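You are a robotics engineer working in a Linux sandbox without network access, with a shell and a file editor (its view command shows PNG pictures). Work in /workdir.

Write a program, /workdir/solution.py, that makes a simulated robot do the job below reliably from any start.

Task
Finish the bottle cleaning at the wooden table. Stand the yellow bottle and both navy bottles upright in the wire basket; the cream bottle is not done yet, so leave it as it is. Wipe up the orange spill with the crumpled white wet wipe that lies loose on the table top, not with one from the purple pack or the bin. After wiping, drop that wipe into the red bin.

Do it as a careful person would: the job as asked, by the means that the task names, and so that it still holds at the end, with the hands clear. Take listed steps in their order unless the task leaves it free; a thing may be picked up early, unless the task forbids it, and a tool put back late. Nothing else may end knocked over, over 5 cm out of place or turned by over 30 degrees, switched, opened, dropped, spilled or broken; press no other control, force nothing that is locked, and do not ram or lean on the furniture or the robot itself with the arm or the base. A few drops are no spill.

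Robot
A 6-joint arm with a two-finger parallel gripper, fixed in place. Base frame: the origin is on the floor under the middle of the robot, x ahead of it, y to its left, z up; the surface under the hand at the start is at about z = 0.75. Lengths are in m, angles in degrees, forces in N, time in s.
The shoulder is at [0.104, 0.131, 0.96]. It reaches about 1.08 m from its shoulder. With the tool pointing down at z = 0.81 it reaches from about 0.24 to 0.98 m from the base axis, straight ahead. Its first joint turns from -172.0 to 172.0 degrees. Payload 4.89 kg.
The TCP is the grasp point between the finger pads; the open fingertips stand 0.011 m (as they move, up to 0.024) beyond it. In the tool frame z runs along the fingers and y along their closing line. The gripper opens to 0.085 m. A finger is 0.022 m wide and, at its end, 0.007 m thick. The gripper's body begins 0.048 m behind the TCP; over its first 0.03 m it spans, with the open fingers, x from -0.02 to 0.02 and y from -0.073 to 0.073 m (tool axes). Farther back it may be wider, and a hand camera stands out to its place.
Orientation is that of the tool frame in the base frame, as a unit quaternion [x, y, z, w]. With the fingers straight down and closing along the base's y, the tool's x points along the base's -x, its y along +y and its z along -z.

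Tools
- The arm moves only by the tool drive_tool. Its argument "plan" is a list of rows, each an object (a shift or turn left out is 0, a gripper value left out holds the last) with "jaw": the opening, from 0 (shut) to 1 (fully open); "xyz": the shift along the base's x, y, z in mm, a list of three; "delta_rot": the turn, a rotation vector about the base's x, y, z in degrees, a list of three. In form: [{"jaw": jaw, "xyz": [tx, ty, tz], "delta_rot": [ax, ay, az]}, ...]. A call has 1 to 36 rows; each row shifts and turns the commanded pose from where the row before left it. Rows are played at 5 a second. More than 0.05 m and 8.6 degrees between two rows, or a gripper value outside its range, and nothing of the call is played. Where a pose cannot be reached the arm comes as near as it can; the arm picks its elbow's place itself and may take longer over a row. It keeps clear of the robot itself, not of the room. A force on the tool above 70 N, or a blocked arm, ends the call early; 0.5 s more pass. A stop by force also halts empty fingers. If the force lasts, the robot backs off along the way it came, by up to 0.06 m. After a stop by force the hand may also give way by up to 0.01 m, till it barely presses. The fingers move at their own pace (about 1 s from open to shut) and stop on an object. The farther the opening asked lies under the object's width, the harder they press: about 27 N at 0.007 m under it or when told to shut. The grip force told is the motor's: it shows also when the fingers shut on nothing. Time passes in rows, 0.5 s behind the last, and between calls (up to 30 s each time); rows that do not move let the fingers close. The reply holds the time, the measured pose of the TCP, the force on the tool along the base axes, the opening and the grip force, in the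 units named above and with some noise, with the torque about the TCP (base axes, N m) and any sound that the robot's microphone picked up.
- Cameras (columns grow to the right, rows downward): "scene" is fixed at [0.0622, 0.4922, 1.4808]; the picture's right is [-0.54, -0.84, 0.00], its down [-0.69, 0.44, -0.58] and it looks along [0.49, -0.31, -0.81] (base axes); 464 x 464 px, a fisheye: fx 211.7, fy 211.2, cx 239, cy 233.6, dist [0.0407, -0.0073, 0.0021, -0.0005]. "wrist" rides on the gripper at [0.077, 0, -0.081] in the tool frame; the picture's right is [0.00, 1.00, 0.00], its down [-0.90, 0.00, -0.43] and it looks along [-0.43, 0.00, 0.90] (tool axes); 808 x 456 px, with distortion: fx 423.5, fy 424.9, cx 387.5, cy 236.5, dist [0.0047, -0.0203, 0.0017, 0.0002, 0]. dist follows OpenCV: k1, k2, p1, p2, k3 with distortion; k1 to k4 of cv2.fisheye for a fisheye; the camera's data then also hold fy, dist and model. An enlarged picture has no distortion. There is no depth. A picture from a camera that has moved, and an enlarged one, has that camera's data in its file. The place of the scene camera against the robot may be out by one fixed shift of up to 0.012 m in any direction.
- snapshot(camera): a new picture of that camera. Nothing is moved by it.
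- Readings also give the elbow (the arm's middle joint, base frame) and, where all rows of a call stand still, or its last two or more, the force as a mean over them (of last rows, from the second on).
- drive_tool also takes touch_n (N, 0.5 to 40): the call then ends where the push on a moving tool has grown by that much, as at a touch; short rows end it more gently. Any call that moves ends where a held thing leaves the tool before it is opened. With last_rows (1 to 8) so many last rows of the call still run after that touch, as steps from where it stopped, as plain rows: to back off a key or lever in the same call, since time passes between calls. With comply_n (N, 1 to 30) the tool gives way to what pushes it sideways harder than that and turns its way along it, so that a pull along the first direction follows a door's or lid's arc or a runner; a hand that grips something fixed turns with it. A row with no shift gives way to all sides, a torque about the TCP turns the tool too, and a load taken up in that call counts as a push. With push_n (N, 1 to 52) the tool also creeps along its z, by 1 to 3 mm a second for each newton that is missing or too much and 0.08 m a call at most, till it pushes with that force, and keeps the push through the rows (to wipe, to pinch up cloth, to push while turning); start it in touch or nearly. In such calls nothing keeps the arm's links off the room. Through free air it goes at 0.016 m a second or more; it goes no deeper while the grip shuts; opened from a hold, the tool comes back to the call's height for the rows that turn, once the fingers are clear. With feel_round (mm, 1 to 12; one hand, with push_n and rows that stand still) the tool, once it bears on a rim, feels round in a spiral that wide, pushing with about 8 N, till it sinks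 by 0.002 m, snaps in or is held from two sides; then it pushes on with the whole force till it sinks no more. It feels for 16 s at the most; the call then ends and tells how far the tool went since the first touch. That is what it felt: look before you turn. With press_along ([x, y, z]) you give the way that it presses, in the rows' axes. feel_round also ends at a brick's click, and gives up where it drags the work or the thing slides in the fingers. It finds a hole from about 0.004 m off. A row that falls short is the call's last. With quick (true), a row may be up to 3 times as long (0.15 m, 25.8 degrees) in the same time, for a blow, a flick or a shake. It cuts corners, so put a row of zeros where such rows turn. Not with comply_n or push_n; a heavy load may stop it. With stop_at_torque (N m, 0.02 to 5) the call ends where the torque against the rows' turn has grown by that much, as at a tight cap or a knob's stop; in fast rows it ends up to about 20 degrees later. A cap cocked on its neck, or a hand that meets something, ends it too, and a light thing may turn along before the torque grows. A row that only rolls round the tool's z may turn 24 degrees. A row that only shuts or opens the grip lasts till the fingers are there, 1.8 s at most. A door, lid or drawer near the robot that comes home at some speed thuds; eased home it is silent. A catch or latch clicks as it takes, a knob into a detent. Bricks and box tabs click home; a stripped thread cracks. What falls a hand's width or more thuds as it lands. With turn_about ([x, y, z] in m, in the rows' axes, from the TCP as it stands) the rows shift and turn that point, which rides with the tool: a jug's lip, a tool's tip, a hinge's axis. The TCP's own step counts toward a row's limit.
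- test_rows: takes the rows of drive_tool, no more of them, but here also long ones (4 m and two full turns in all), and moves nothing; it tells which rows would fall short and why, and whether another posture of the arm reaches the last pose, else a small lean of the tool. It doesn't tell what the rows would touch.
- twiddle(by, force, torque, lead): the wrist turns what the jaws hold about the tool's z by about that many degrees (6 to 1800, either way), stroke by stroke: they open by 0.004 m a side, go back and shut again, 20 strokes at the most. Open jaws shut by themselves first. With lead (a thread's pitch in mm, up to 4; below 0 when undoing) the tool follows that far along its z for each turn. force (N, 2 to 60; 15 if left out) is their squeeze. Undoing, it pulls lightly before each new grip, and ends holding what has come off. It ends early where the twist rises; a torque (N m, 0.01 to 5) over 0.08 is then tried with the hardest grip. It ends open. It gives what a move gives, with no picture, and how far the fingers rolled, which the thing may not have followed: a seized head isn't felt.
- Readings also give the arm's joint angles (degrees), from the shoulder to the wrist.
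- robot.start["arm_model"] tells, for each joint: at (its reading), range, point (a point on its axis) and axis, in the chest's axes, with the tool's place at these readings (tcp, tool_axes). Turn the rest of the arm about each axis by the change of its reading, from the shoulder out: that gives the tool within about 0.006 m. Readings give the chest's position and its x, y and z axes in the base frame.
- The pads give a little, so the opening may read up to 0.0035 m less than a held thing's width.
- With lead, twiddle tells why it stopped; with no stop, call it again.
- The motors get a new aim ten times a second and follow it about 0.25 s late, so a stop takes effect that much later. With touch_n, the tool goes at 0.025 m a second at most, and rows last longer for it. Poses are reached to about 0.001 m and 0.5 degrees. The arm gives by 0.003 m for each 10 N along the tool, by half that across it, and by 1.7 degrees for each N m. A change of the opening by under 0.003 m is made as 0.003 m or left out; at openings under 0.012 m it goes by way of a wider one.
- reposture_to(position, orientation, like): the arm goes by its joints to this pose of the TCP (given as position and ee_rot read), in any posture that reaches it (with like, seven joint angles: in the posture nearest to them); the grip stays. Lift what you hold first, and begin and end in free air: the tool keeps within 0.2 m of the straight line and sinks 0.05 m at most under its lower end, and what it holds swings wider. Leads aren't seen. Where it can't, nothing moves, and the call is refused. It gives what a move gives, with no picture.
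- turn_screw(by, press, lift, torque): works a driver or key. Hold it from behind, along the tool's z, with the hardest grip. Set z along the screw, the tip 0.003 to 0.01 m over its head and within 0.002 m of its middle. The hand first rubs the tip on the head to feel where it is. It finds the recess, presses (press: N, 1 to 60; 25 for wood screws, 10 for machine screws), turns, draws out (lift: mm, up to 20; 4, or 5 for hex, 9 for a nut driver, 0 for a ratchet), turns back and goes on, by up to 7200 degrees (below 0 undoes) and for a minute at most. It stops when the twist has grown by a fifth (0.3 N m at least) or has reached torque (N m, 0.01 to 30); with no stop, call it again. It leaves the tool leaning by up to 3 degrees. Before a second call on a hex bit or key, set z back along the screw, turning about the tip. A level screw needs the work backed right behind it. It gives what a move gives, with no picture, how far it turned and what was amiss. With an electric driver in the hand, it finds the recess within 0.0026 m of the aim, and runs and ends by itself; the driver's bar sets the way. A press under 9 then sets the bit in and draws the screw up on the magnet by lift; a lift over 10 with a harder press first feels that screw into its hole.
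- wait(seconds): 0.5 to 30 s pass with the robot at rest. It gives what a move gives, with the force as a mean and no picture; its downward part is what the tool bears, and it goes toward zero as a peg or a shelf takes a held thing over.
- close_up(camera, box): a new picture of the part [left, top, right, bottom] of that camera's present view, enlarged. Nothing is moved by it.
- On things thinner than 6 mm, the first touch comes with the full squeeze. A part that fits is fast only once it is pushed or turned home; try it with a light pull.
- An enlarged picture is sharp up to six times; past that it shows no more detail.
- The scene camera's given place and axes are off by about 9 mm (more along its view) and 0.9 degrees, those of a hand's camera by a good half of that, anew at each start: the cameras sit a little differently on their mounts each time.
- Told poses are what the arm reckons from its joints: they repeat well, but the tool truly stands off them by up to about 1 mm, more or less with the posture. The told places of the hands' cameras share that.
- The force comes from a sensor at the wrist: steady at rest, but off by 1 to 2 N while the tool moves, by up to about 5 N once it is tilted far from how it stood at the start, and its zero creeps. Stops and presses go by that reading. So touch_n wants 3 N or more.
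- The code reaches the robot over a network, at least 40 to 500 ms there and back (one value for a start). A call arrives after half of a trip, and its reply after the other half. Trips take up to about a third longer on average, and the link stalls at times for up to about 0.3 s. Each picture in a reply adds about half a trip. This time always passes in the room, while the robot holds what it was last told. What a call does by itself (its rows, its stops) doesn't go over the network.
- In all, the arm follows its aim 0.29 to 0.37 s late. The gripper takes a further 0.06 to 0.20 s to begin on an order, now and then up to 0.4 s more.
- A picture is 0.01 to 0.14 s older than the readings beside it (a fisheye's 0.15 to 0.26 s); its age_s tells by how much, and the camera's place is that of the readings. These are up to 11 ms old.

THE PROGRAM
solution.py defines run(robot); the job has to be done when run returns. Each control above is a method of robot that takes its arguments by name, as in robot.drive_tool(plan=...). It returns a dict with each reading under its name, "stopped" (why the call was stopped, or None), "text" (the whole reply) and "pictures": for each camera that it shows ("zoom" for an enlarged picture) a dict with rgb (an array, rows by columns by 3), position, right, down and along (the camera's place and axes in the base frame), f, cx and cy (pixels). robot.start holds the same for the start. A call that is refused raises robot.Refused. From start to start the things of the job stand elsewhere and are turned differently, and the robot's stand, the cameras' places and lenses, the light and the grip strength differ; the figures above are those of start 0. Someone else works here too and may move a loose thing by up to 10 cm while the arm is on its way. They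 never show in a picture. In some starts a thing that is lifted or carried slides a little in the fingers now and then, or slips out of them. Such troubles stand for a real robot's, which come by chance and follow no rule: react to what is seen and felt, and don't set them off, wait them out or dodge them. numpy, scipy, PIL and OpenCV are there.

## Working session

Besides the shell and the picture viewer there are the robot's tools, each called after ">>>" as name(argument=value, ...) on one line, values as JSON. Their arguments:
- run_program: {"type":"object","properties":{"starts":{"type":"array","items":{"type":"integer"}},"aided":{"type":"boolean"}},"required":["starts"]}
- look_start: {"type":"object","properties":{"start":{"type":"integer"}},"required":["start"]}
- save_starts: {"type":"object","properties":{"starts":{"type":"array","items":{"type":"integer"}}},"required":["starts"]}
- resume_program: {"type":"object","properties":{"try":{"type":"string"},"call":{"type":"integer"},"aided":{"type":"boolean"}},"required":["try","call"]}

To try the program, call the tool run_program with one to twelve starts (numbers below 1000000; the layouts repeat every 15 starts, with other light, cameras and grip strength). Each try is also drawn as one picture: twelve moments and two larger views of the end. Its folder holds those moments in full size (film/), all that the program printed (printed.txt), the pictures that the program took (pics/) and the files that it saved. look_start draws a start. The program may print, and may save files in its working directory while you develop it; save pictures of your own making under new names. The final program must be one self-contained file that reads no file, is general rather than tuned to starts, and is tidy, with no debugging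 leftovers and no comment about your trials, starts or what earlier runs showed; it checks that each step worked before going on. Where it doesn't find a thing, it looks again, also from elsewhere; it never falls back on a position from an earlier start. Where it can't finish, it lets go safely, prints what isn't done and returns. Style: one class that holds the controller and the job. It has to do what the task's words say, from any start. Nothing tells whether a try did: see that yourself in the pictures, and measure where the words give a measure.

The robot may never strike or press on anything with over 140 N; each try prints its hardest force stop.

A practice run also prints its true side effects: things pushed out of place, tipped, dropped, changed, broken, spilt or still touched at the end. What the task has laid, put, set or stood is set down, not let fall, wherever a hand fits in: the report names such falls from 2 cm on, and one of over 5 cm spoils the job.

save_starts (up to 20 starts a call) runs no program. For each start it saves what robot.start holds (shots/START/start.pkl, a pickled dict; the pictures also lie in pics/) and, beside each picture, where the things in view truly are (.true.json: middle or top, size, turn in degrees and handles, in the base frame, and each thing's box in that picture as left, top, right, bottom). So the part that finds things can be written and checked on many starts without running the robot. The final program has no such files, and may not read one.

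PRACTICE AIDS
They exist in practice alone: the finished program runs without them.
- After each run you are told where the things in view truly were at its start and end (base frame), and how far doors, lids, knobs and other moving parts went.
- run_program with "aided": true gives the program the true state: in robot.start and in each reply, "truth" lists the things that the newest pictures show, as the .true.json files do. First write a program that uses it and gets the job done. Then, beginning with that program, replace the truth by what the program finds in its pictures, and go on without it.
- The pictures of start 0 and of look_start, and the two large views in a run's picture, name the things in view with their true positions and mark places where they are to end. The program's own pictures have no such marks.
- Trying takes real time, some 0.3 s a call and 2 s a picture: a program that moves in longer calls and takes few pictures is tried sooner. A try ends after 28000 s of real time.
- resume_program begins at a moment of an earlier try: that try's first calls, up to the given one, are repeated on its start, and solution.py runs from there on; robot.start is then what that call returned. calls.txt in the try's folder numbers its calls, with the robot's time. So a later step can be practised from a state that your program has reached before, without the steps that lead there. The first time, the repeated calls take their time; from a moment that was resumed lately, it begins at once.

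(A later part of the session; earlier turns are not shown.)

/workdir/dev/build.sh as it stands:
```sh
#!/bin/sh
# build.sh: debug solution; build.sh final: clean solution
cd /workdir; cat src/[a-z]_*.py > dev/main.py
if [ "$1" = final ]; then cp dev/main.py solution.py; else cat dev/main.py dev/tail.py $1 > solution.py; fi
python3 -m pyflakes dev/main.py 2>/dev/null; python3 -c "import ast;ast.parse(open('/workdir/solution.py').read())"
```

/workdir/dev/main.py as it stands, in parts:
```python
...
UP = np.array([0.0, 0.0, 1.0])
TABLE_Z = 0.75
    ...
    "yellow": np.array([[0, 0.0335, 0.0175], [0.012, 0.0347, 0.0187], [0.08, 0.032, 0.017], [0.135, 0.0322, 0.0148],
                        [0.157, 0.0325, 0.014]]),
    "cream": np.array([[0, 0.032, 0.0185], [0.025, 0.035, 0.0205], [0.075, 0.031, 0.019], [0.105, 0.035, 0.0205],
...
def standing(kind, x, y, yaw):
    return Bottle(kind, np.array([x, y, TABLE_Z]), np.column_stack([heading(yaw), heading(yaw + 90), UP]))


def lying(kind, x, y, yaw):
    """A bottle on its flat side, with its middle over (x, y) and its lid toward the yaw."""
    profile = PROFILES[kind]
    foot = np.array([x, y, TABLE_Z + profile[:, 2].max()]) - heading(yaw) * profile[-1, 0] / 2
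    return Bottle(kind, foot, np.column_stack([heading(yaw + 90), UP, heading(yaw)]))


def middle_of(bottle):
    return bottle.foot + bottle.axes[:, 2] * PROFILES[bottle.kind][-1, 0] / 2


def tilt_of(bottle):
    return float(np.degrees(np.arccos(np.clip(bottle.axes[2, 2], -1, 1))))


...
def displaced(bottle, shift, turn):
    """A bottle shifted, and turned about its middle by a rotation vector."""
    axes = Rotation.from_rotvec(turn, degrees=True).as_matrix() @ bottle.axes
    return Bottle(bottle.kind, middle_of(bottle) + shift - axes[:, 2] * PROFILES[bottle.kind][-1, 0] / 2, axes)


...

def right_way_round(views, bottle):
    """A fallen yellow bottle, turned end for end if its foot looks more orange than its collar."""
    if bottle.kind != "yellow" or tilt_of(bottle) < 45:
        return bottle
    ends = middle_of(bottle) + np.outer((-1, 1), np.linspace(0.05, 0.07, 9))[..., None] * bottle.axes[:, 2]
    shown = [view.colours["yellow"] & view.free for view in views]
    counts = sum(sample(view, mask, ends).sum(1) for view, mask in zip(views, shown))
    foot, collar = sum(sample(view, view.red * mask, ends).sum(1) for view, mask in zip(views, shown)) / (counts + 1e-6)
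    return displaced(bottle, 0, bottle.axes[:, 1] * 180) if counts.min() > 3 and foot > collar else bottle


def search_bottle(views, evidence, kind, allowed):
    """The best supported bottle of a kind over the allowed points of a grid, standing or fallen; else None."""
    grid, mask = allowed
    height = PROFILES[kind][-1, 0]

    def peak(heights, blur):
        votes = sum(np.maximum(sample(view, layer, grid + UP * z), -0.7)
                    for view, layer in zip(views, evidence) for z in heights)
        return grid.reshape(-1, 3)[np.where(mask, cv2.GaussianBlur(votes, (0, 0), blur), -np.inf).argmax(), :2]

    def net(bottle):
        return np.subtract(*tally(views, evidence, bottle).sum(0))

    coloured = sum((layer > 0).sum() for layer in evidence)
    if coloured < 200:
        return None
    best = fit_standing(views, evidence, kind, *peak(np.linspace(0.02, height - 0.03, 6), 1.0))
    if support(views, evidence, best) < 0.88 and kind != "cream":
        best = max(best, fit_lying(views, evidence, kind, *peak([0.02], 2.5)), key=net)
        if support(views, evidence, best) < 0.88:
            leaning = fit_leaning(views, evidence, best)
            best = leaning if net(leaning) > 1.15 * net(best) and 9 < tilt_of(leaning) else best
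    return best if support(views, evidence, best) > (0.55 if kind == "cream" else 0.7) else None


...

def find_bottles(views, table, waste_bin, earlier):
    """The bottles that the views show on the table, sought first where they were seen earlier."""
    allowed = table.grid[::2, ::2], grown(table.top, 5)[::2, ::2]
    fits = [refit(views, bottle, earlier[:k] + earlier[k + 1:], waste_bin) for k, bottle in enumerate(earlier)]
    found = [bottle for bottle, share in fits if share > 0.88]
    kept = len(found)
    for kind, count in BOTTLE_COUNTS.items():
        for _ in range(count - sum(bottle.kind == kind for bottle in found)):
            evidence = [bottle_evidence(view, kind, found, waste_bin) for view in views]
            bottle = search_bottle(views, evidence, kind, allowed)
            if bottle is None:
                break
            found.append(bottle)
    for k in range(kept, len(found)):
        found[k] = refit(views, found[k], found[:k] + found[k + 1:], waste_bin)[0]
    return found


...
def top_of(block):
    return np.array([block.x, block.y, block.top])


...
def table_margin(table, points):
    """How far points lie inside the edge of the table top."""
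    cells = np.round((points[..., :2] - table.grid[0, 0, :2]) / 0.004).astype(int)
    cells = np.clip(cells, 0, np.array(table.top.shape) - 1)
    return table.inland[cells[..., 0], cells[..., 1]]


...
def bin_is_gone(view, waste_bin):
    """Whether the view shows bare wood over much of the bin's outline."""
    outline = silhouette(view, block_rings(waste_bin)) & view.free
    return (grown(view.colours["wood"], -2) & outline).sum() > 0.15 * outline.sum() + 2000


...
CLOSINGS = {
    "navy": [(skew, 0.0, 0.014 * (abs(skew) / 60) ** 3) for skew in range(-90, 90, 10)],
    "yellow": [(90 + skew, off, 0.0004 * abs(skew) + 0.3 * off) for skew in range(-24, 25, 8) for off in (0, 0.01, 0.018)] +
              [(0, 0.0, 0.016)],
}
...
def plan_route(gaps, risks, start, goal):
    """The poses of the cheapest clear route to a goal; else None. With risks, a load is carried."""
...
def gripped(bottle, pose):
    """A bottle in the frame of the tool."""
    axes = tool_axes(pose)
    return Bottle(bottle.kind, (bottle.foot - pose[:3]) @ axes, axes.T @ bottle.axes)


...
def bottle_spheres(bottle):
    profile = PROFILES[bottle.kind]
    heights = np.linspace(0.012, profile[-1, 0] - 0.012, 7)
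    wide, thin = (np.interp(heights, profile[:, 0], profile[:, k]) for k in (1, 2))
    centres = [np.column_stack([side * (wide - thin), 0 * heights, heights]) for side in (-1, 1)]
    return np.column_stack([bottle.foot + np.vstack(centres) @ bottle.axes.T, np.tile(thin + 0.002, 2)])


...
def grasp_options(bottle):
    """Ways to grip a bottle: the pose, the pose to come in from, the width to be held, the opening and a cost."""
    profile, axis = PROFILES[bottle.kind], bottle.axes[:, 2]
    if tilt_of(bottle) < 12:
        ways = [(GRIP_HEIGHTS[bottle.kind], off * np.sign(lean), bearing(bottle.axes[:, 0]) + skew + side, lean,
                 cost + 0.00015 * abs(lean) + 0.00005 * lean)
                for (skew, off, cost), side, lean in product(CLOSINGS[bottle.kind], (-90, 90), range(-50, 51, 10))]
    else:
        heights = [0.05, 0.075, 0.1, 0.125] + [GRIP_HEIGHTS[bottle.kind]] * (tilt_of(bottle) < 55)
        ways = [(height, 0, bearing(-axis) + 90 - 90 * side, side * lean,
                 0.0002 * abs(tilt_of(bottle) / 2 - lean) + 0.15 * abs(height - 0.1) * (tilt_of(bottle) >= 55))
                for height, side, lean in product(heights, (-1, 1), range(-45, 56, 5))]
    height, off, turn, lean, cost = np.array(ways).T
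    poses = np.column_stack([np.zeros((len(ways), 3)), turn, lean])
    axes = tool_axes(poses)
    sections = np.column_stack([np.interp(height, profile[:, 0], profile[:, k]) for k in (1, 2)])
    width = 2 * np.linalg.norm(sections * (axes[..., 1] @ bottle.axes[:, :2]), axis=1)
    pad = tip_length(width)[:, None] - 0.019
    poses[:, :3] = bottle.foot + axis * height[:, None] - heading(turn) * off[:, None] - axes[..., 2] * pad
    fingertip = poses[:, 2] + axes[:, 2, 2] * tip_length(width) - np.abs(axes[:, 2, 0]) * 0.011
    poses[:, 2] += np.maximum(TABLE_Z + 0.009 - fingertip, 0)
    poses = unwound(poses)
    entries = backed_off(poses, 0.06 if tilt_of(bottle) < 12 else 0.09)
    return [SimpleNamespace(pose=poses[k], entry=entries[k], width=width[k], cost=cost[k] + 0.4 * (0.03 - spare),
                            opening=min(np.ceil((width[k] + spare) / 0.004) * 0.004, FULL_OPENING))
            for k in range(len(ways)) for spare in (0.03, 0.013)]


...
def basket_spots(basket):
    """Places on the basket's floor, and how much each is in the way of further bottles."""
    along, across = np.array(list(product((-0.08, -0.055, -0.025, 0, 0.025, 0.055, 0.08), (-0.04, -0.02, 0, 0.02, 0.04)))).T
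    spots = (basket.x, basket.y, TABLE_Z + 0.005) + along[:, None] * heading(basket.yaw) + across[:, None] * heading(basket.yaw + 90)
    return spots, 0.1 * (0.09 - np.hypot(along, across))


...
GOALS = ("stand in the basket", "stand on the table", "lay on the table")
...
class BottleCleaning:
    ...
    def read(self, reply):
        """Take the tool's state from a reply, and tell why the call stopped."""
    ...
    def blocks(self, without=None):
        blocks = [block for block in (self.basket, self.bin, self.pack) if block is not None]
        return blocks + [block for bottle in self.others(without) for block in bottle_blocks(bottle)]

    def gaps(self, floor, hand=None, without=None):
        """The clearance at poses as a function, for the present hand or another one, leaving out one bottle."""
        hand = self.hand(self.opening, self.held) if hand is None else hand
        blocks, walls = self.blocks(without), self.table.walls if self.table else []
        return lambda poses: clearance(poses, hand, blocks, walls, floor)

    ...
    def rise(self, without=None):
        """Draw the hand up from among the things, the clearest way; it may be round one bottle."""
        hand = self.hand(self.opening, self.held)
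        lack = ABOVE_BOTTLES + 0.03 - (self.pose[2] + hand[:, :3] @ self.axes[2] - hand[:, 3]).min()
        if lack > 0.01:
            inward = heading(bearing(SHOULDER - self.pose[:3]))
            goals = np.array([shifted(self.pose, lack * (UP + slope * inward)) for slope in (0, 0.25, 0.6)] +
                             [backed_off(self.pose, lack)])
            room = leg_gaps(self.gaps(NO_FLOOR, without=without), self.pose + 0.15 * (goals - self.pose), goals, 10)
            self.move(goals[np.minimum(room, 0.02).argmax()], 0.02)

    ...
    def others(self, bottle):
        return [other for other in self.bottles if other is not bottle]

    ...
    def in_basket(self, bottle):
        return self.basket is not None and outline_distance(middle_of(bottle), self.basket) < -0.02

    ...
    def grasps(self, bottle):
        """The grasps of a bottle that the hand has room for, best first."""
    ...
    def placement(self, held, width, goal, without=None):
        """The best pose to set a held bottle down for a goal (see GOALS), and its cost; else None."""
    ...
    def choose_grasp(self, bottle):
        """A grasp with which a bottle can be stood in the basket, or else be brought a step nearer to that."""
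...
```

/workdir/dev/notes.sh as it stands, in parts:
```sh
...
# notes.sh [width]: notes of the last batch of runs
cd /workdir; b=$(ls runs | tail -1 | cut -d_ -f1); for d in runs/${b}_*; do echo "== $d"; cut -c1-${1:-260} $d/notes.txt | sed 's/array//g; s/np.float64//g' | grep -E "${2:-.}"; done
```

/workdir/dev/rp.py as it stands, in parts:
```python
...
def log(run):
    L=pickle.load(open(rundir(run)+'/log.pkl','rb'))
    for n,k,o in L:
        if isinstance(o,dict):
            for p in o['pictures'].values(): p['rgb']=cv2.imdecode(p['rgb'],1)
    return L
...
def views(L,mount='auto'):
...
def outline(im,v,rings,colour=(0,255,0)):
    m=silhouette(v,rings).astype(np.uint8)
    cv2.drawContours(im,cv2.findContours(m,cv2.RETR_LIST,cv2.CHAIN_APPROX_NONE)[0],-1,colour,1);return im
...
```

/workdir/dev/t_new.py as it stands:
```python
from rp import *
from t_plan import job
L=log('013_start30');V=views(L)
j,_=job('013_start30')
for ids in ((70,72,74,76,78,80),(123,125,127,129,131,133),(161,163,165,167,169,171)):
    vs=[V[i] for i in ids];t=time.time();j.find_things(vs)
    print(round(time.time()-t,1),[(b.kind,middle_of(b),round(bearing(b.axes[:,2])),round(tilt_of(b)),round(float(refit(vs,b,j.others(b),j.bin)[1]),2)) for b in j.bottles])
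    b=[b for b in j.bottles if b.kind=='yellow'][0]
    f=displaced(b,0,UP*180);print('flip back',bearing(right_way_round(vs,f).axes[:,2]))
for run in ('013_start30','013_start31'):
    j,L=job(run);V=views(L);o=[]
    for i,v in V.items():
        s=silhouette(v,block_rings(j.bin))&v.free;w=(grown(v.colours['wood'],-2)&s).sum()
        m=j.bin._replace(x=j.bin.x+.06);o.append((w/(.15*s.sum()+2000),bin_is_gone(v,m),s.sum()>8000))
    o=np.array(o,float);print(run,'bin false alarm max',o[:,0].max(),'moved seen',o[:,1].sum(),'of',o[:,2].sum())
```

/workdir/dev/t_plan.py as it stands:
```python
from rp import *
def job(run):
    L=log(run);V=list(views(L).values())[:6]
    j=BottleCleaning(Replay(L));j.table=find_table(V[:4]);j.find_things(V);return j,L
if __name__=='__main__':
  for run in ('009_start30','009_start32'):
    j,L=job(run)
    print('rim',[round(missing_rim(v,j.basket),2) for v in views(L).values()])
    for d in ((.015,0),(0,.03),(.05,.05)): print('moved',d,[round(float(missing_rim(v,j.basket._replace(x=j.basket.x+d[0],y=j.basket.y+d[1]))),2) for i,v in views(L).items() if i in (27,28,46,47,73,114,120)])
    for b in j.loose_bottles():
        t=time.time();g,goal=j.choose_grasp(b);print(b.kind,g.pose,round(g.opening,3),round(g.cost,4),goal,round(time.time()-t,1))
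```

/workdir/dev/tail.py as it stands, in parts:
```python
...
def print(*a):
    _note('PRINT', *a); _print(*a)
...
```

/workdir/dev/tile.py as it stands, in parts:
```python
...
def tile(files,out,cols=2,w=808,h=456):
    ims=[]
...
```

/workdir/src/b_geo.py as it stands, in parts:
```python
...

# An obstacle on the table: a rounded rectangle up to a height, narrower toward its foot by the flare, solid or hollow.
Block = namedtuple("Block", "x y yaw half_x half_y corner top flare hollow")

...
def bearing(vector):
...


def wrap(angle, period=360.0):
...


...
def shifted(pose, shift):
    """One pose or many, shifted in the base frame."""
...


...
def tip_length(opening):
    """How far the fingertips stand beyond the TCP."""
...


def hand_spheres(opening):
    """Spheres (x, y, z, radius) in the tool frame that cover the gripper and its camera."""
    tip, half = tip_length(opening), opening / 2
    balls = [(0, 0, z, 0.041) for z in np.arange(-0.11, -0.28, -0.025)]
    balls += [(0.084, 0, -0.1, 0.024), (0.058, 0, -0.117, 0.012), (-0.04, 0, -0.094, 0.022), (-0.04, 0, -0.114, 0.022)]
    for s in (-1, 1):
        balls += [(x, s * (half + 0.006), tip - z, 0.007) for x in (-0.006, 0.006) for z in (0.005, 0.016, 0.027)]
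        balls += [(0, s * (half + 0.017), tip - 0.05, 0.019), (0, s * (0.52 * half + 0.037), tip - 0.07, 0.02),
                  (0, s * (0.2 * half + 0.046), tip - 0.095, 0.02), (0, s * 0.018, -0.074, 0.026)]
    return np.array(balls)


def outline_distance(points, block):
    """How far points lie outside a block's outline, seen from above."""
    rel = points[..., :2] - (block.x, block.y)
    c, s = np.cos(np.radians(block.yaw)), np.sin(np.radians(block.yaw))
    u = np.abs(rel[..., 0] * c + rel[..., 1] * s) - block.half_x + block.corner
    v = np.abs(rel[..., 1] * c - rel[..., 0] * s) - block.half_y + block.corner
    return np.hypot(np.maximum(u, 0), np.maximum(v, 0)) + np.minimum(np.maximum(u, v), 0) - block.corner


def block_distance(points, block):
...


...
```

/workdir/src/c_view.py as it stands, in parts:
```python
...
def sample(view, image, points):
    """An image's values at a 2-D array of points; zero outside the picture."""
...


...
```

```bash
cd /workdir/dev && cat > t_lid.py <<'E'
from rp import *
L=log('013_start30');V=views(L)
for ids,b in (((70,72,74,76,78,80,82,84,87),lying('yellow',.793,.263,-164)),((123,125,127,129,131,133,135,137),lying('yellow',.728,.198,-79)),((161,163,165,167,169,171,177,179,182),lying('yellow',.66,.283,-75))):
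    offs=np.arange(0.03, 0.062, .0005)
    ends = middle_of(b) + UP*.013+ np.outer((-1, 1), offs)[..., None] * b.axes[:, 2]
    o=[]
    for i in ids:
        v=V[i];fr=sample(v,v.free,ends).mean(1)
        d=cv2.morphologyEx(sample(v,v.level,ends),cv2.MORPH_BLACKHAT,np.ones((1,13),np.uint8))
        if fr.min()>.5: o.append((*d.max(1),offs[d[1].argmax()]))
    print(np.array(o).T)
E
python3 t_lid.py
```

```text
[[0.013 0.007 0.013 0.012 0.018 0.011 0.014]
 [0.042 0.087 0.067 0.162 0.412 0.199 0.622]
 [0.06  0.061 0.06  0.06  0.061 0.06  0.061]]
[[0.012 0.002 0.014 0.012 0.028 0.025]
 [0.088 0.19  0.103 0.262 0.201 0.424]
 [0.061 0.061 0.06  0.06  0.061 0.061]]
[[0.006 0.021 0.022 0.014 0.01 ]
 [0.105 0.215 0.238 0.377 0.323]
 [0.061 0.061 0.06  0.061 0.061]]
```

```bash
cd /workdir/dev && cat > t_lid.py <<'E'
from rp import *
L=log('013_start30');V=views(L);ims=[]
for ids,b in (((76,82,84,87),lying('yellow',.793,.263,-164)),((135,137),lying('yellow',.728,.198,-79)),((163,177,179,182),lying('yellow',.66,.283,-75))):
    offs=np.arange(-.1,.1,.0005);ac=np.arange(-.04,.04,.0005)
    g=middle_of(b)+UP*.013+offs[None,:,None]*b.axes[:,2]+ac[:,None,None]*b.axes[:,0]
    for i in ids: ims.append(sample(V[i],V[i].rgb[...,::-1].copy(),g).astype(np.uint8))
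tile(ims,'a.png',3,400,160)
E
python3 t_lid.py
```

```text
(no output)
```

View /workdir/dev/a.png

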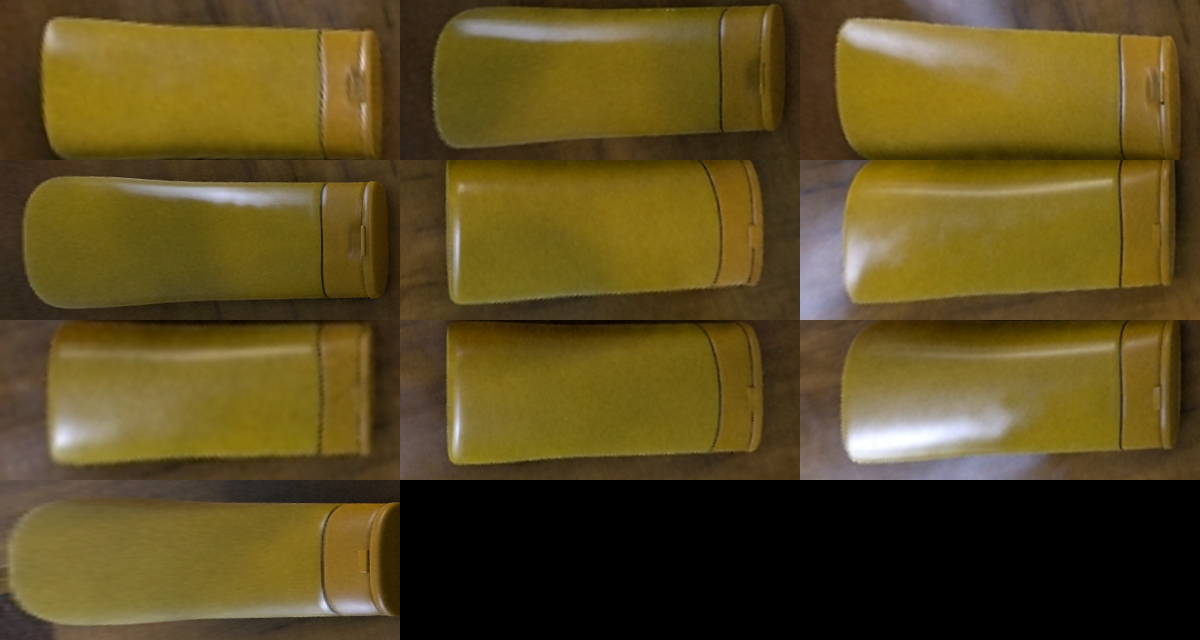

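```bash
cd /workdir && cat > dev/ed.py <<'E'
def sub(f,a,b,n=1):
    s=open(f).read(); assert s.count(a)>=1,(f,a); open(f,'w').write(s.replace(a,b,n))
def cut(f,a,b,new=''):
    s=open(f).read(); i=s.index(a); j=s.index(b,i) if b else len(s); open(f,'w').write(s[:i]+new+s[j:])
A,B,C,D,E,F,G=['/workdir/src/%s.py'%n for n in ('a_head','b_geo','c_view','d_bottles','e_things','f_plan','g_job')]
T='/workdir/dev/tail.py'
E
cd dev; python3 - <<'E'
from ed import *
cut(D,'def right_way_round','def search_bottle','''def right_way_round(views, bottle):
    """A fallen yellow bottle, turned end for end if the dark seam of its collar shows at its foot."""
    if bottle.kind != "yellow" or tilt_of(bottle) < 45:
        return bottle
    ends = middle_of(bottle) + UP * 0.013 + np.outer((-1, 1), np.linspace(0.046, 0.07, 49))[..., None] * bottle.axes[:, 2]
    seams = [cv2.morphologyEx(sample(view, view.level, ends), cv2.MORPH_BLACKHAT, np.ones((1, 11), np.uint8))
             for view in views if sample(view, view.free, ends).min() > 0.99]
    foot, collar = sum((seam[:, 5:-5].max(1) for seam in seams), np.zeros(2))
    return displaced(bottle, 0, bottle.axes[:, 1] * 180) if foot > collar else bottle


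''')
sub(D,'[0.157, 0.0325, 0.014]','[0.16, 0.0325, 0.014]')
sub(E,'0.15 * outline.sum() + 2000','0.15 * outline.sum() + 3000')
E
sh build.sh; python3 t_new.py; cat > t_lie.py <<'E'
from rp import *
from t_plan import job
j,L=job('013_start30');rng=np.random.default_rng(int(sys.argv[1]));base=list(j.bottles);j.surveyed=True
cream=[b for b in base if b.kind=='cream'];mode=sys.argv[2]
def free(b):
    s=bottle_spheres(b);c=s[:,:3]
    d=min([(block_distance(c,k)-s[:,3]).min() for k in j.blocks()]+[(o-c@n-s[:,3]).min() for n,o in j.table.walls])
    return d>-.002 and table_margin(j.table,middle_of(b))>.015
for n in range(int(sys.argv[3])):
    while True:
        j.bottles=list(cream);kind=rng.choice(['navy','yellow'])
        if mode=='basket':
            sp=basket_spots(j.basket)[0];k=rng.integers(3)
            j.bottles+=[standing('navy',*sp[i][:2],rng.uniform(0,180)) for i in (0,34)[:k]]
            b=lying(kind,*(top_of(j.basket)[:2]+rng.uniform(-.1,.1,2)),rng.uniform(-180,180))
        else: b=lying(kind,rng.uniform(.45,1.05),rng.uniform(-.45,.4),rng.uniform(-180,180))
        if free(b) and j.in_basket(b)==(mode=='basket'): break
    j.bottles.append(b);j.held=None;j.opening=.085;j.pose=np.array([.6,0,1.2,0,0.]);t=time.time()
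    s='%s %s %4.0f n%d'%(kind[0],middle_of(b)[:2],bearing(b.axes[:,2]),len(j.bottles))
    try: g=j.choose_grasp(b)
    except RuntimeError: print(s,'NO GRASP',len(j.grasps(b)));continue
    j.opening=g.opening;r0=plan_route(j.gaps(TABLE_Z),None,j.pose,g.entry)
    j.held=gripped(b,g.pose);j.bottles=j.others(b);j.pose=shifted(g.pose,UP*(.2 if mode=='basket' else .03));j.opening=g.width
    goal,pl=next((k,p) for k in GOALS for p in [j.placement(j.held,g.width,k)] if p)
    r=plan_route(j.gaps(TABLE_Z),j.drop_risks,j.pose,shifted(pl[0],UP*(.18 if goal==GOALS[0] else .06)))
    print(s,'grasp',g.pose[3:],'h%.3f'%((g.pose[:3]-b.foot)@b.axes[:,2]),goal[:14],pl[0][[0,1,3,4]],'routes',r0 and len(r0),r and len(r),round(time.time()-t,1))
E
timeout 500 python3 t_lie.py 0 table 24
```

```text
4.0 [('navy', array([ 0.411, -0.025,  0.836]), 0, 0, 0.87), ('navy', array([ 0.401, -0.185,  0.836]), 0, 0, 0.99), ('yellow', array([0.791, 0.259, 0.769]), -164, 90, 0.93), ('cream', array([0.84 , 0.148, 0.817]), 0, 0, 0.84)]
flip back -164.16666666666666
2.5 [('navy', array([ 0.401, -0.185,  0.836]), 0, 0, 1.0), ('yellow', array([0.728, 0.193, 0.769]), -80, 90, 0.99), ('navy', array([ 0.411, -0.025,  0.836]), 0, 0, 0.87), ('cream', array([0.839, 0.148, 0.817]), 0, 0, 0.85)]
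flip back -80.00000000000003
2.6 [('navy', array([ 0.4  , -0.185,  0.836]), 0, 0, 0.99), ('yellow', array([0.661, 0.275, 0.769]), -76, 90, 0.9), ('navy', array([ 0.411, -0.025,  0.836]), 0, 0, 0.87), ('cream', array([0.84 , 0.148, 0.817]), 0, 0, 0.85)]
flip back -75.83333333333334
013_start30 bin false alarm max 0.6461157253824774 moved seen 23.0 of 33.0
013_start31 bin false alarm max 0.4583479316749617 moved seen 2.0 of 8.0
y [0.938 0.326]   38 n2 grasp [-141.611  -15.   ] h0.075 lay on the tab [  0.661   0.276 -75.    -15.   ] routes 1 1 0.3
y [0.776 0.345]  114 n2 grasp [-66.293  40.   ] h0.099 stand in the b [   0.406   -0.059 -120.     -50.   ] routes 1 2 0.4
y [ 0.63  -0.091] -170 n2 grasp [-169.805  -10.   ] h0.100 stand on the t [  0.7     0.249 -90.     80.   ] routes 1 3 0.7
n [0.68  0.398]  173 n2 grasp [-6.899 10.   ] h0.050 stand on the t [  0.662   0.271 -75.    -80.   ] routes 1 2 0.4
y [0.531 0.163]    9 n2 grasp [  9.128 -40.   ] h0.099 stand in the b [ 0.406 -0.059 60.    50.   ] routes 1 3 0.4
n [0.742 0.306]  156 n2 grasp [-23.744  10.   ] h0.075 stand on the t [  0.662   0.271 -75.    -80.   ] routes 1 2 0.7
n [0.665 0.036]  -64 n2 grasp [115.873  45.   ] h0.099 stand in the b [  0.367  -0.147  60.    -45.   ] routes 1 2 0.4
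y [ 0.653 -0.117]  140 n2 grasp [140.499 -25.   ] h0.099 stand in the b [ 0.408 -0.034 60.    65.   ] routes 1 3 0.5
y [0.586 0.08 ] -150 n2 grasp [-149.754   10.   ] h0.100 lay on the tab [   0.682    0.23  -150.      10.   ] routes 1 1 0.5
n [ 0.922 -0.247]  136 n2 grasp [135.534 -40.   ] h0.049 stand in the b [  0.376  -0.031 105.     50.   ] routes 1 3 0.7
y [0.629 0.121] -108 n2 grasp [71.826 30.   ] h0.099 stand in the b [  0.366  -0.171  60.    -60.   ] routes 1 2 0.4
y [ 0.75  -0.089]   43 n2 grasp [ 43.277 -40.   ] h0.099 stand in the b [ 0.406 -0.059 60.    50.   ] routes 1 3 0.4
y [ 0.748 -0.   ]  103 n2 grasp [102.883 -35.   ] h0.074 stand in the b [  0.377  -0.031 105.     55.   ] routes 1 2 0.5
n [0.519 0.17 ]  154 n2 grasp [153.873  25.   ] h0.100 lay on the tab [  0.648   0.287 150.     25.   ] routes 1 3 0.3
n [ 0.943 -0.042]  -96 n2 grasp [83.654 35.   ] h0.099 stand in the b [  0.366  -0.171  60.    -55.   ] routes 1 3 0.4
y [0.931 0.335]  -84 n2 grasp [95.807 40.   ] h0.124 stand in the b [  0.368  -0.146  60.    -50.   ] routes 2 2 0.4
n [0.716 0.341] -165 n2 grasp [14.584 10.   ] h0.050 stand on the t [  0.662   0.271 -75.    -80.   ] routes 1 2 0.4
y [0.889 0.072] -170 n2 grasp [10.212 10.   ] h0.050 stand on the t [  0.662   0.271 -75.    -80.   ] routes 2 3 0.5
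y [ 0.657 -0.084]  168 n2 grasp [-12.218  10.   ] h0.075 stand on the t [  0.662   0.271 -75.    -80.   ] routes 1 2 0.5
y [0.802 0.021]  111 n2 grasp [-68.504  35.   ] h0.049 stand in the b [  0.365  -0.171  60.    -55.   ] routes 1 2 0.7
n [ 0.623 -0.099]  115 n2 grasp [-65.476  30.   ] h0.100 stand in the b [  0.377  -0.032 -75.    -60.   ] routes 1 2 0.6
y [0.826 0.365]  -47 n2 grasp [132.986  15.   ] h0.100 stand on the t [  0.66   0.29  90.   -75.  ] routes 1 3 0.7
n [0.806 0.271] -128 n2 grasp [52.37 10.  ] h0.075 stand on the t [  0.662   0.271 -75.    -80.   ] routes 2 2 0.9
y [0.694 0.323] -164 n2 grasp [15.504 10.   ] h0.050 stand on the t [  0.662   0.271 -75.    -80.   ] routes 1 2 0.4
```

```bash
cd /workdir/dev && python3 - <<'E'
from ed import *
sub(G,'np.minimum(room, 0.02).argmax()','np.minimum(room, 0.005).argmax()')
sub(F,'''    return [SimpleNamespace(pose=poses[k]''','''    body, spheres = HAND_BODY, bottle_spheres(bottle)
    centres = poses[:, None, :3] + body[:, :3] @ axes.transpose(0, 2, 1)
    apart = np.linalg.norm(centres[:, :, None] - spheres[:, :3], axis=-1) - body[:, 3:] - spheres[:, 3]
    return [SimpleNamespace(pose=poses[k]''')
sub(F,'body, spheres = HAND_BODY, bottle_spheres(bottle)','spheres = bottle_spheres(bottle)')
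sub(F,'+ body[:, :3] @','+ HAND_BODY[:, :3] @')
sub(F,'- body[:, 3:] -','- HAND_BODY[:, 3:] -')
sub(F,'for k in range(len(ways)) for spare','for k in np.flatnonzero(apart.min((1, 2)) > 0) for spare')
cut(B,'def hand_spheres','def outline_distance','''def hand_spheres(opening):
    """Spheres in the tool frame that cover the whole hand at an opening."""
    tip, half = tip_length(opening), opening / 2
    balls = list(HAND_BODY)
    for s in (-1, 1):
        balls += [(x, s * (half + 0.006), tip - z, 0.007) for x in (-0.006, 0.006) for z in (0.005, 0.016, 0.027)]
        balls += [(0, s * (half + 0.017), tip - 0.05, 0.019), (0, s * (0.52 * half + 0.037), tip - 0.07, 0.02),
                  (0, s * (0.2 * half + 0.046), tip - 0.095, 0.02)]
    return np.array(balls)


''')
sub(B,'''
# An obstacle on''','''
# Spheres (x, y, z, radius) in the tool frame that cover the gripper's body and its camera.
HAND_BODY = np.array([(0, 0, z, 0.041) for z in np.arange(-0.11, -0.28, -0.025)] +
                     [(0.084, 0, -0.1, 0.024), (0.058, 0, -0.117, 0.012), (-0.04, 0, -0.094, 0.022),
                      (-0.04, 0, -0.114, 0.022), (0, -0.018, -0.074, 0.026), (0, 0.018, -0.074, 0.026)])

# An obstacle on''')
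E
sh build.sh; python3 - <<'E'
from rp import *
for kind in ('navy','yellow'):
    b=standing(kind,.8,0,0);o=grasp_options(b);print(kind,len(o),len(CLOSINGS[kind])*44)
    b=lying(kind,.8,0,180);d={}
    for g in grasp_options(b): d.setdefault((round(((g.pose[:3]-b.foot)@b.axes[:,2])/.025)*25,round(abs(wrap(g.pose[3])))),[]).append(g.pose[4])
    print({k:(min(v),max(v)) for k,v in d.items()}.__repr__().replace('np.float64',''))
E
timeout 500 python3 t_lie.py 1 basket 24
```

```text
navy 792 792
{(50, 180): ((-50.0), (45.0)), (50, 0): ((-45.0), (35.0)), (75, 180): ((-50.0), (45.0)), (75, 0): ((-45.0), (55.0)), (100, 180): ((-55.0), (45.0)), (100, 0): ((-45.0), (55.0)), (125, 180): ((-55.0), (35.0)), (125, 0): ((-45.0), (55.0))}
yellow 968 968
{(50, 180): ((-50.0), (45.0)), (50, 0): ((-45.0), (45.0)), (75, 180): ((-55.0), (45.0)), (75, 0): ((-45.0), (55.0)), (100, 180): ((-55.0), (45.0)), (100, 0): ((-45.0), (55.0)), (125, 180): ((-55.0), (35.0)), (125, 0): ((-45.0), (55.0))}
n [ 0.363 -0.067] -107 n3 NO GRASP 0
n [ 0.382 -0.125]   41 n2 grasp [ 41.002 -35.   ] h0.049 stand in the b [   0.366   -0.171 -120.      55.   ] routes 2 2 0.6
n [ 0.398 -0.088] -133 n3 grasp [ 47.374 -15.   ] h0.100 lay on the tab [  0.65   0.27  45.   -15.  ] routes 2 3 0.5
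y [ 0.361 -0.137]   78 n2 NO GRASP 0
n [ 0.353 -0.081]   82 n3 NO GRASP 0
y [ 0.357 -0.126]  -95 n2 NO GRASP 0
y [ 0.348 -0.133] -111 n3 NO GRASP 0
y [ 0.374 -0.146] -141 n2 grasp [ 38.774 -10.   ] h0.075 lay on the tab [  0.663   0.283  45.    -10.   ] routes 1 3 0.4
n [ 0.381 -0.065]  -58 n2 grasp [-57.986 -40.   ] h0.049 stand in the b [   0.365   -0.171 -120.      50.   ] routes 2 1 0.6
n [ 0.378 -0.082] -145 n3 grasp [ 35.382 -10.   ] h0.075 lay on the tab [  0.669   0.285  30.    -10.   ] routes 1 3 0.5
n [ 0.351 -0.081]  -89 n2 NO GRASP 0
n [ 0.38  -0.109]   66 n4 NO GRASP 0
n [ 0.398 -0.14 ]  123 n2 grasp [-57.421 -10.   ] h0.125 lay on the tab [  0.681   0.274 -60.    -10.   ] routes 1 3 0.4
n [ 0.379 -0.132]   90 n2 grasp [-90.077 -15.   ] h0.100 lay on the tab [  0.653   0.292 -60.    -15.   ] routes 2 3 0.4
n [ 0.397 -0.125]   57 n2 grasp [-123.238   20.   ] h0.050 stand on the t [  0.663   0.27  -75.    -70.   ] routes 2 3 0.9
n [ 0.381 -0.133] -138 n4 grasp [42.338 -5.   ] h0.050 lay on the tab [ 0.685  0.305 45.    -5.   ] routes 2 3 0.5
y [ 0.369 -0.113]  118 n2 grasp [-61.573  -5.   ] h0.050 lay on the tab [  0.675   0.254 -60.     -5.   ] routes 2 3 0.4
y [ 0.346 -0.107]  -90 n2 NO GRASP 0
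n [ 0.389 -0.048]  141 n2 grasp [-38.791 -10.   ] h0.075 lay on the tab [  0.668   0.272 -45.    -10.   ] routes 2 3 0.4
n [ 0.413 -0.085]   75 n2 grasp [-105.11  -15.  ] h0.050 lay on the tab [  0.66    0.244 -90.    -15.   ] routes 2 3 0.4
y [ 0.367 -0.13 ]  -63 n2 grasp [-62.557 -10.   ] h0.100 stand on the t [  0.7     0.249 -90.     80.   ] routes 2 2 0.6
n [ 0.374 -0.072]  -63 n3 NO GRASP 0
n [ 0.368 -0.066]  121 n2 grasp [-58.897 -10.   ] h0.050 lay on the tab [  0.678   0.249 -60.    -10.   ] routes 2 3 0.4
n [ 0.398 -0.1  ]   65 n2 grasp [ 65.3 -35. ] h0.049 stand in the b [   0.366   -0.171 -120.      55.   ] routes 2 2 0.5
```

>>> run_program(starts=[48,49], aided=true)

```text
start 48: the program ran to its end; ended at 887 s after 374 calls; force stops 0; side effects: yellow bottle tipped; navy bottle tipped; navy bottle on the floor; picture: runs/014_start48/film.png
truly, at the start (base frame, m): yellow bottle middle [0.802, 0.17, 0.827], turned 129.0 degrees; basket top [0.432, -0.413, 0.755], turned -99.0 degrees; navy bottle middle [0.924, -0.191, 0.834], turned -26.0 degrees; navy bottle middle [0.911, -0.269, 0.834], turned 145.0 degrees; wet wipe middle [0.778, -0.236, 0.759], its own corners [[0.79, -0.217, 0.756], [0.825, -0.195, 0.753], [0.73, -0.283, 0.772], [0.738, -0.295, 0.75]], 27% lying open; red bin middle [0.487, 0.248, 0.871], turned 91.0 degrees; stained wipe middle [0.446, 0.249, 0.981], its own corners [[0.452, 0.267, 0.976], [0.468, 0.32, 0.98], [0.402, 0.188, 0.992], [0.439, 0.181, 0.96]], 30% lying open; dried wipe wad middle [0.435, 0.216, 0.951], turned -147.0 degrees; dried wipe wad middle [0.456, 0.298, 0.952], turned 75.0 degrees; stained wipe middle [0.531, 0.237, 0.981], its own corners [[0.524, 0.221, 0.973], [0.512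, 0.167, 0.977], [0.57, 0.304, 0.989], [0.524, 0.309, 0.972]], 31% lying open; dried wipe wad middle [0.433, 0.222, 0.907], turned 135.0 degrees; dried wipe wad middle [0.52, 0.196, 0.951], turned 2.0 degrees; dried wipe wad middle [0.54, 0.279, 0.952], turned 92.0 degrees; dried wipe wad middle [0.464, 0.298, 0.908], turned -104.0 degrees; dried wipe wad middle [0.513, 0.195, 0.908], turned 172.0 degrees; dried wipe wad middle [0.435, 0.232, 0.864], turned 176.0 degrees
truly, at the end (base frame, m): yellow bottle middle [0.45, -0.327, 0.773], turned 90.0 degrees; basket top [0.432, -0.413, 0.755], turned -99.0 degrees; navy bottle middle [0.468, -0.511, 0.836], turned 16.0 degrees; navy bottle middle [0.056, -0.309, 0.02], turned -43.0 degrees; red bin middle [0.487, 0.248, 0.871], turned 91.0 degrees; stained wipe middle [0.526, 0.251, 0.979], its own corners [[0.529, 0.228, 0.974], [0.532, 0.175, 0.981], [0.536, 0.327, 0.99], [0.501, 0.318, 0.961]], 29% lying open; dried wipe wad middle [0.526, 0.202, 0.951], turned 6.0 degrees; stained wipe middle [0.444, 0.248, 0.981], its own corners [[0.45, 0.266, 0.975], [0.46, 0.32, 0.979], [0.404, 0.185, 0.991], [0.442, 0.18, 0.959]], 30% lying open; dried wipe wad middle [0.528, 0.291, 0.949], turned 101.0 degrees; dried wipe wad middle [0.518, 0.199, 0.907], turned 176.0 degrees; dried wipe wad middle [0.436, 0.215, 0.951], turned -146.0 degrees; dried wipe wad middle [0.536, 0.275, 0.908], turned 135.0 degrees; dried wipe wad middle [0.448, 0.297, 0.951], turned 75.0 degrees; dried wipe wad middle [0.433, 0.222, 0.907], turned 135.0 degrees; dried wipe wad middle [0.504, 0.197, 0.864], turned 37.0 degrees; dried wipe wad middle [0.539, 0.263, 0.865], turned -66.0 degrees
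truly, parts that move: yellow bottle lid turns from 0 (shut) to 150 (open) degrees: -0 at the start, -0 to 0.1 on the way, 0 at the end; navy bottle lid turns from 0 (shut) to 150 (open) degrees: -0 at the start, -0 to -0 on the way, -0 at the end; navy bottle lid turns from 0 (shut) to 150 (open) degrees: -0 at the start, -0 to -0 on the way, -0 at the end; cream bottle lid turns from 0 (shut) to 150 (open) degrees: -0 at the start, -0 to -0 on the way, -0 at the end; navy bottle lid turns from 0 (shut) to 150 (open) degrees: -0 at the start, -0 to 0.2 on the way, 0 at the end; navy bottle lid turns from 0 (shut) to 150 (open) degrees: 0 at the start, 0 to 0 on the way, 0 at the end; navy bottle lid turns from 0 (shut) to 150 (open) degrees: 0 at the start, 0 to 0 on the way, 0 at the end; navy bottle lid turns from 0 (shut) to 150 (open) degrees: 0.1 at the start, 0.1 to 0.1 on the way, 0.1 at the end
Trouble: what the hand held has slipped out.
Trouble: the bottle did not come to rest where it should.
Trouble: what the hand held has slipped out.
Trouble: a yellow bottle is not where it was.
Trouble: what the hand held has slipped out.
Trouble: a navy bottle is not where it was.
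Trouble: a navy bottle is not where it was.
Trouble: a navy bottle is not where it was.
Trouble: a yellow bottle is not where it was.
Trouble: a navy bottle is not where it was.
Not done: standing the bottles in the basket.

start 49: the program ran to its end; ended at 790 s after 351 calls; force stops 0; side effects: yellow bottle tipped; cream bottle tipped; navy bottle tipped; cream bottle was pushed out of place; picture: runs/014_start49/film.png
truly, at the start (base frame, m): yellow bottle middle [1.006, 0.125, 0.827], turned 50.0 degrees; basket top [0.359, -0.377, 0.755], turned 180.0 degrees; navy bottle middle [0.955, -0.146, 0.834], turned 43.0 degrees; navy bottle middle [1.015, -0.335, 0.834], turned -141.0 degrees; wet wipe middle [0.678, -0.286, 0.759], its own corners [[0.69, -0.267, 0.756], [0.725, -0.245, 0.753], [0.63, -0.333, 0.772], [0.638, -0.345, 0.75]], 27% lying open; red bin middle [0.431, 0.211, 0.871], turned 56.0 degrees; stained wipe middle [0.398, 0.236, 0.981], its own corners [[0.413, 0.247, 0.976], [0.457, 0.281, 0.98], [0.328, 0.211, 0.992], [0.353, 0.183, 0.96]], 31% lying open; stained wipe middle [0.461, 0.18, 0.981], its own corners [[0.446, 0.169, 0.974], [0.408, 0.129, 0.978], [0.529, 0.218, 0.99], [0.495, 0.244, 0.967]], 31% lying open; dried wipe wad middle [0.37, 0.215, 0.951], turned 179.0 degrees; dried wipe wad middle [0.429, 0.15, 0.951], turned -32.0 degrees; dried wipe wad middle [0.434, 0.27, 0.952], turned 40.0 degrees; dried wipe wad middle [0.49, 0.208, 0.951], turned 57.0 degrees; dried wipe wad middle [0.372, 0.221, 0.908], turned 100.0 degrees; dried wipe wad middle [0.423, 0.153, 0.907], turned 139.0 degrees; dried wipe wad middle [0.441, 0.265, 0.908], turned -139.0 degrees; dried wipe wad middle [0.486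, 0.197, 0.908], turned 93.0 degrees
truly, at the end (base frame, m): navy bottle middle [0.438, -0.333, 0.822], turned 133.0 degrees; navy bottle middle [0.662, 0.078, 0.835], turned -102.0 degrees; wet wipe middle [0.678, -0.286, 0.759], its own corners [[0.69, -0.267, 0.756], [0.725, -0.245, 0.753], [0.63, -0.333, 0.772], [0.638, -0.345, 0.75]], 27% lying open; red bin middle [0.431, 0.211, 0.871], turned 56.0 degrees; cream bottle lid middle [0.689, -0.128, 0.771], turned to -0.0 degrees (shut 0.0, open 150.0); cream bottle middle [0.747, -0.091, 0.77], turned -57.0 degrees; fresh wet wipe middle [0.732, -0.533, 0.775], its own corners [[0.662, -0.583, 0.766], [0.662, -0.583, 0.767], [0.817, -0.551, 0.776], [0.817, -0.551, 0.776]], 54% lying open; wet wipes pack middle [0.726, -0.529, 0.768]; navy bottle lid middle [0.661, 0.078, 0.922], turned to 0.0 degrees (shut 0.0, open 150.0); wire basket middle [0.361, -0.377, 0.825], turned 179.0 degrees
truly, parts that move: cream bottle lid turns from 0 (shut) to 150 (open) degrees: -0 at the start, -0 to -0 on the way, -0 at the end; navy bottle lid turns from 0 (shut) to 150 (open) degrees: -0 at the start, -0 to 0.4 on the way, 0 at the end; navy bottle lid turns from 0 (shut) to 150 (open) degrees: -0 at the start, -0 to -0 on the way, -0 at the end; navy bottle lid turns from 0 (shut) to 150 (open) degrees: -0 at the start, -0 to -0 on the way, -0 at the end; yellow bottle lid turns from 0 (shut) to 150 (open) degrees: -0 at the start, -0 to -0 on the way, -0 at the end
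Trouble: what the hand held has slipped out.
Trouble: a cream bottle is not where it was.
Trouble: a cream bottle is not where it was.
Trouble: a cream bottle is not where it was.
Trouble: a cream bottle is not where it was.
Trouble: a cream bottle is not where it was.
Trouble: a cream bottle is not where it was.
Trouble: a cream bottle is not where it was.
Trouble: a cream bottle is not where it was.
Trouble: a cream bottle is not where it was.
Trouble: a cream bottle is not where it was.
Trouble: a cream bottle is not where it was.
Trouble: a cream bottle is not where it was.
Trouble: a cream bottle is not where it was.
Trouble: a cream bottle is not where it was.
Trouble: a cream bottle is not where it was.
Not done: standing the bottles in the basket, wiping up the spill, binning the wipe.
```

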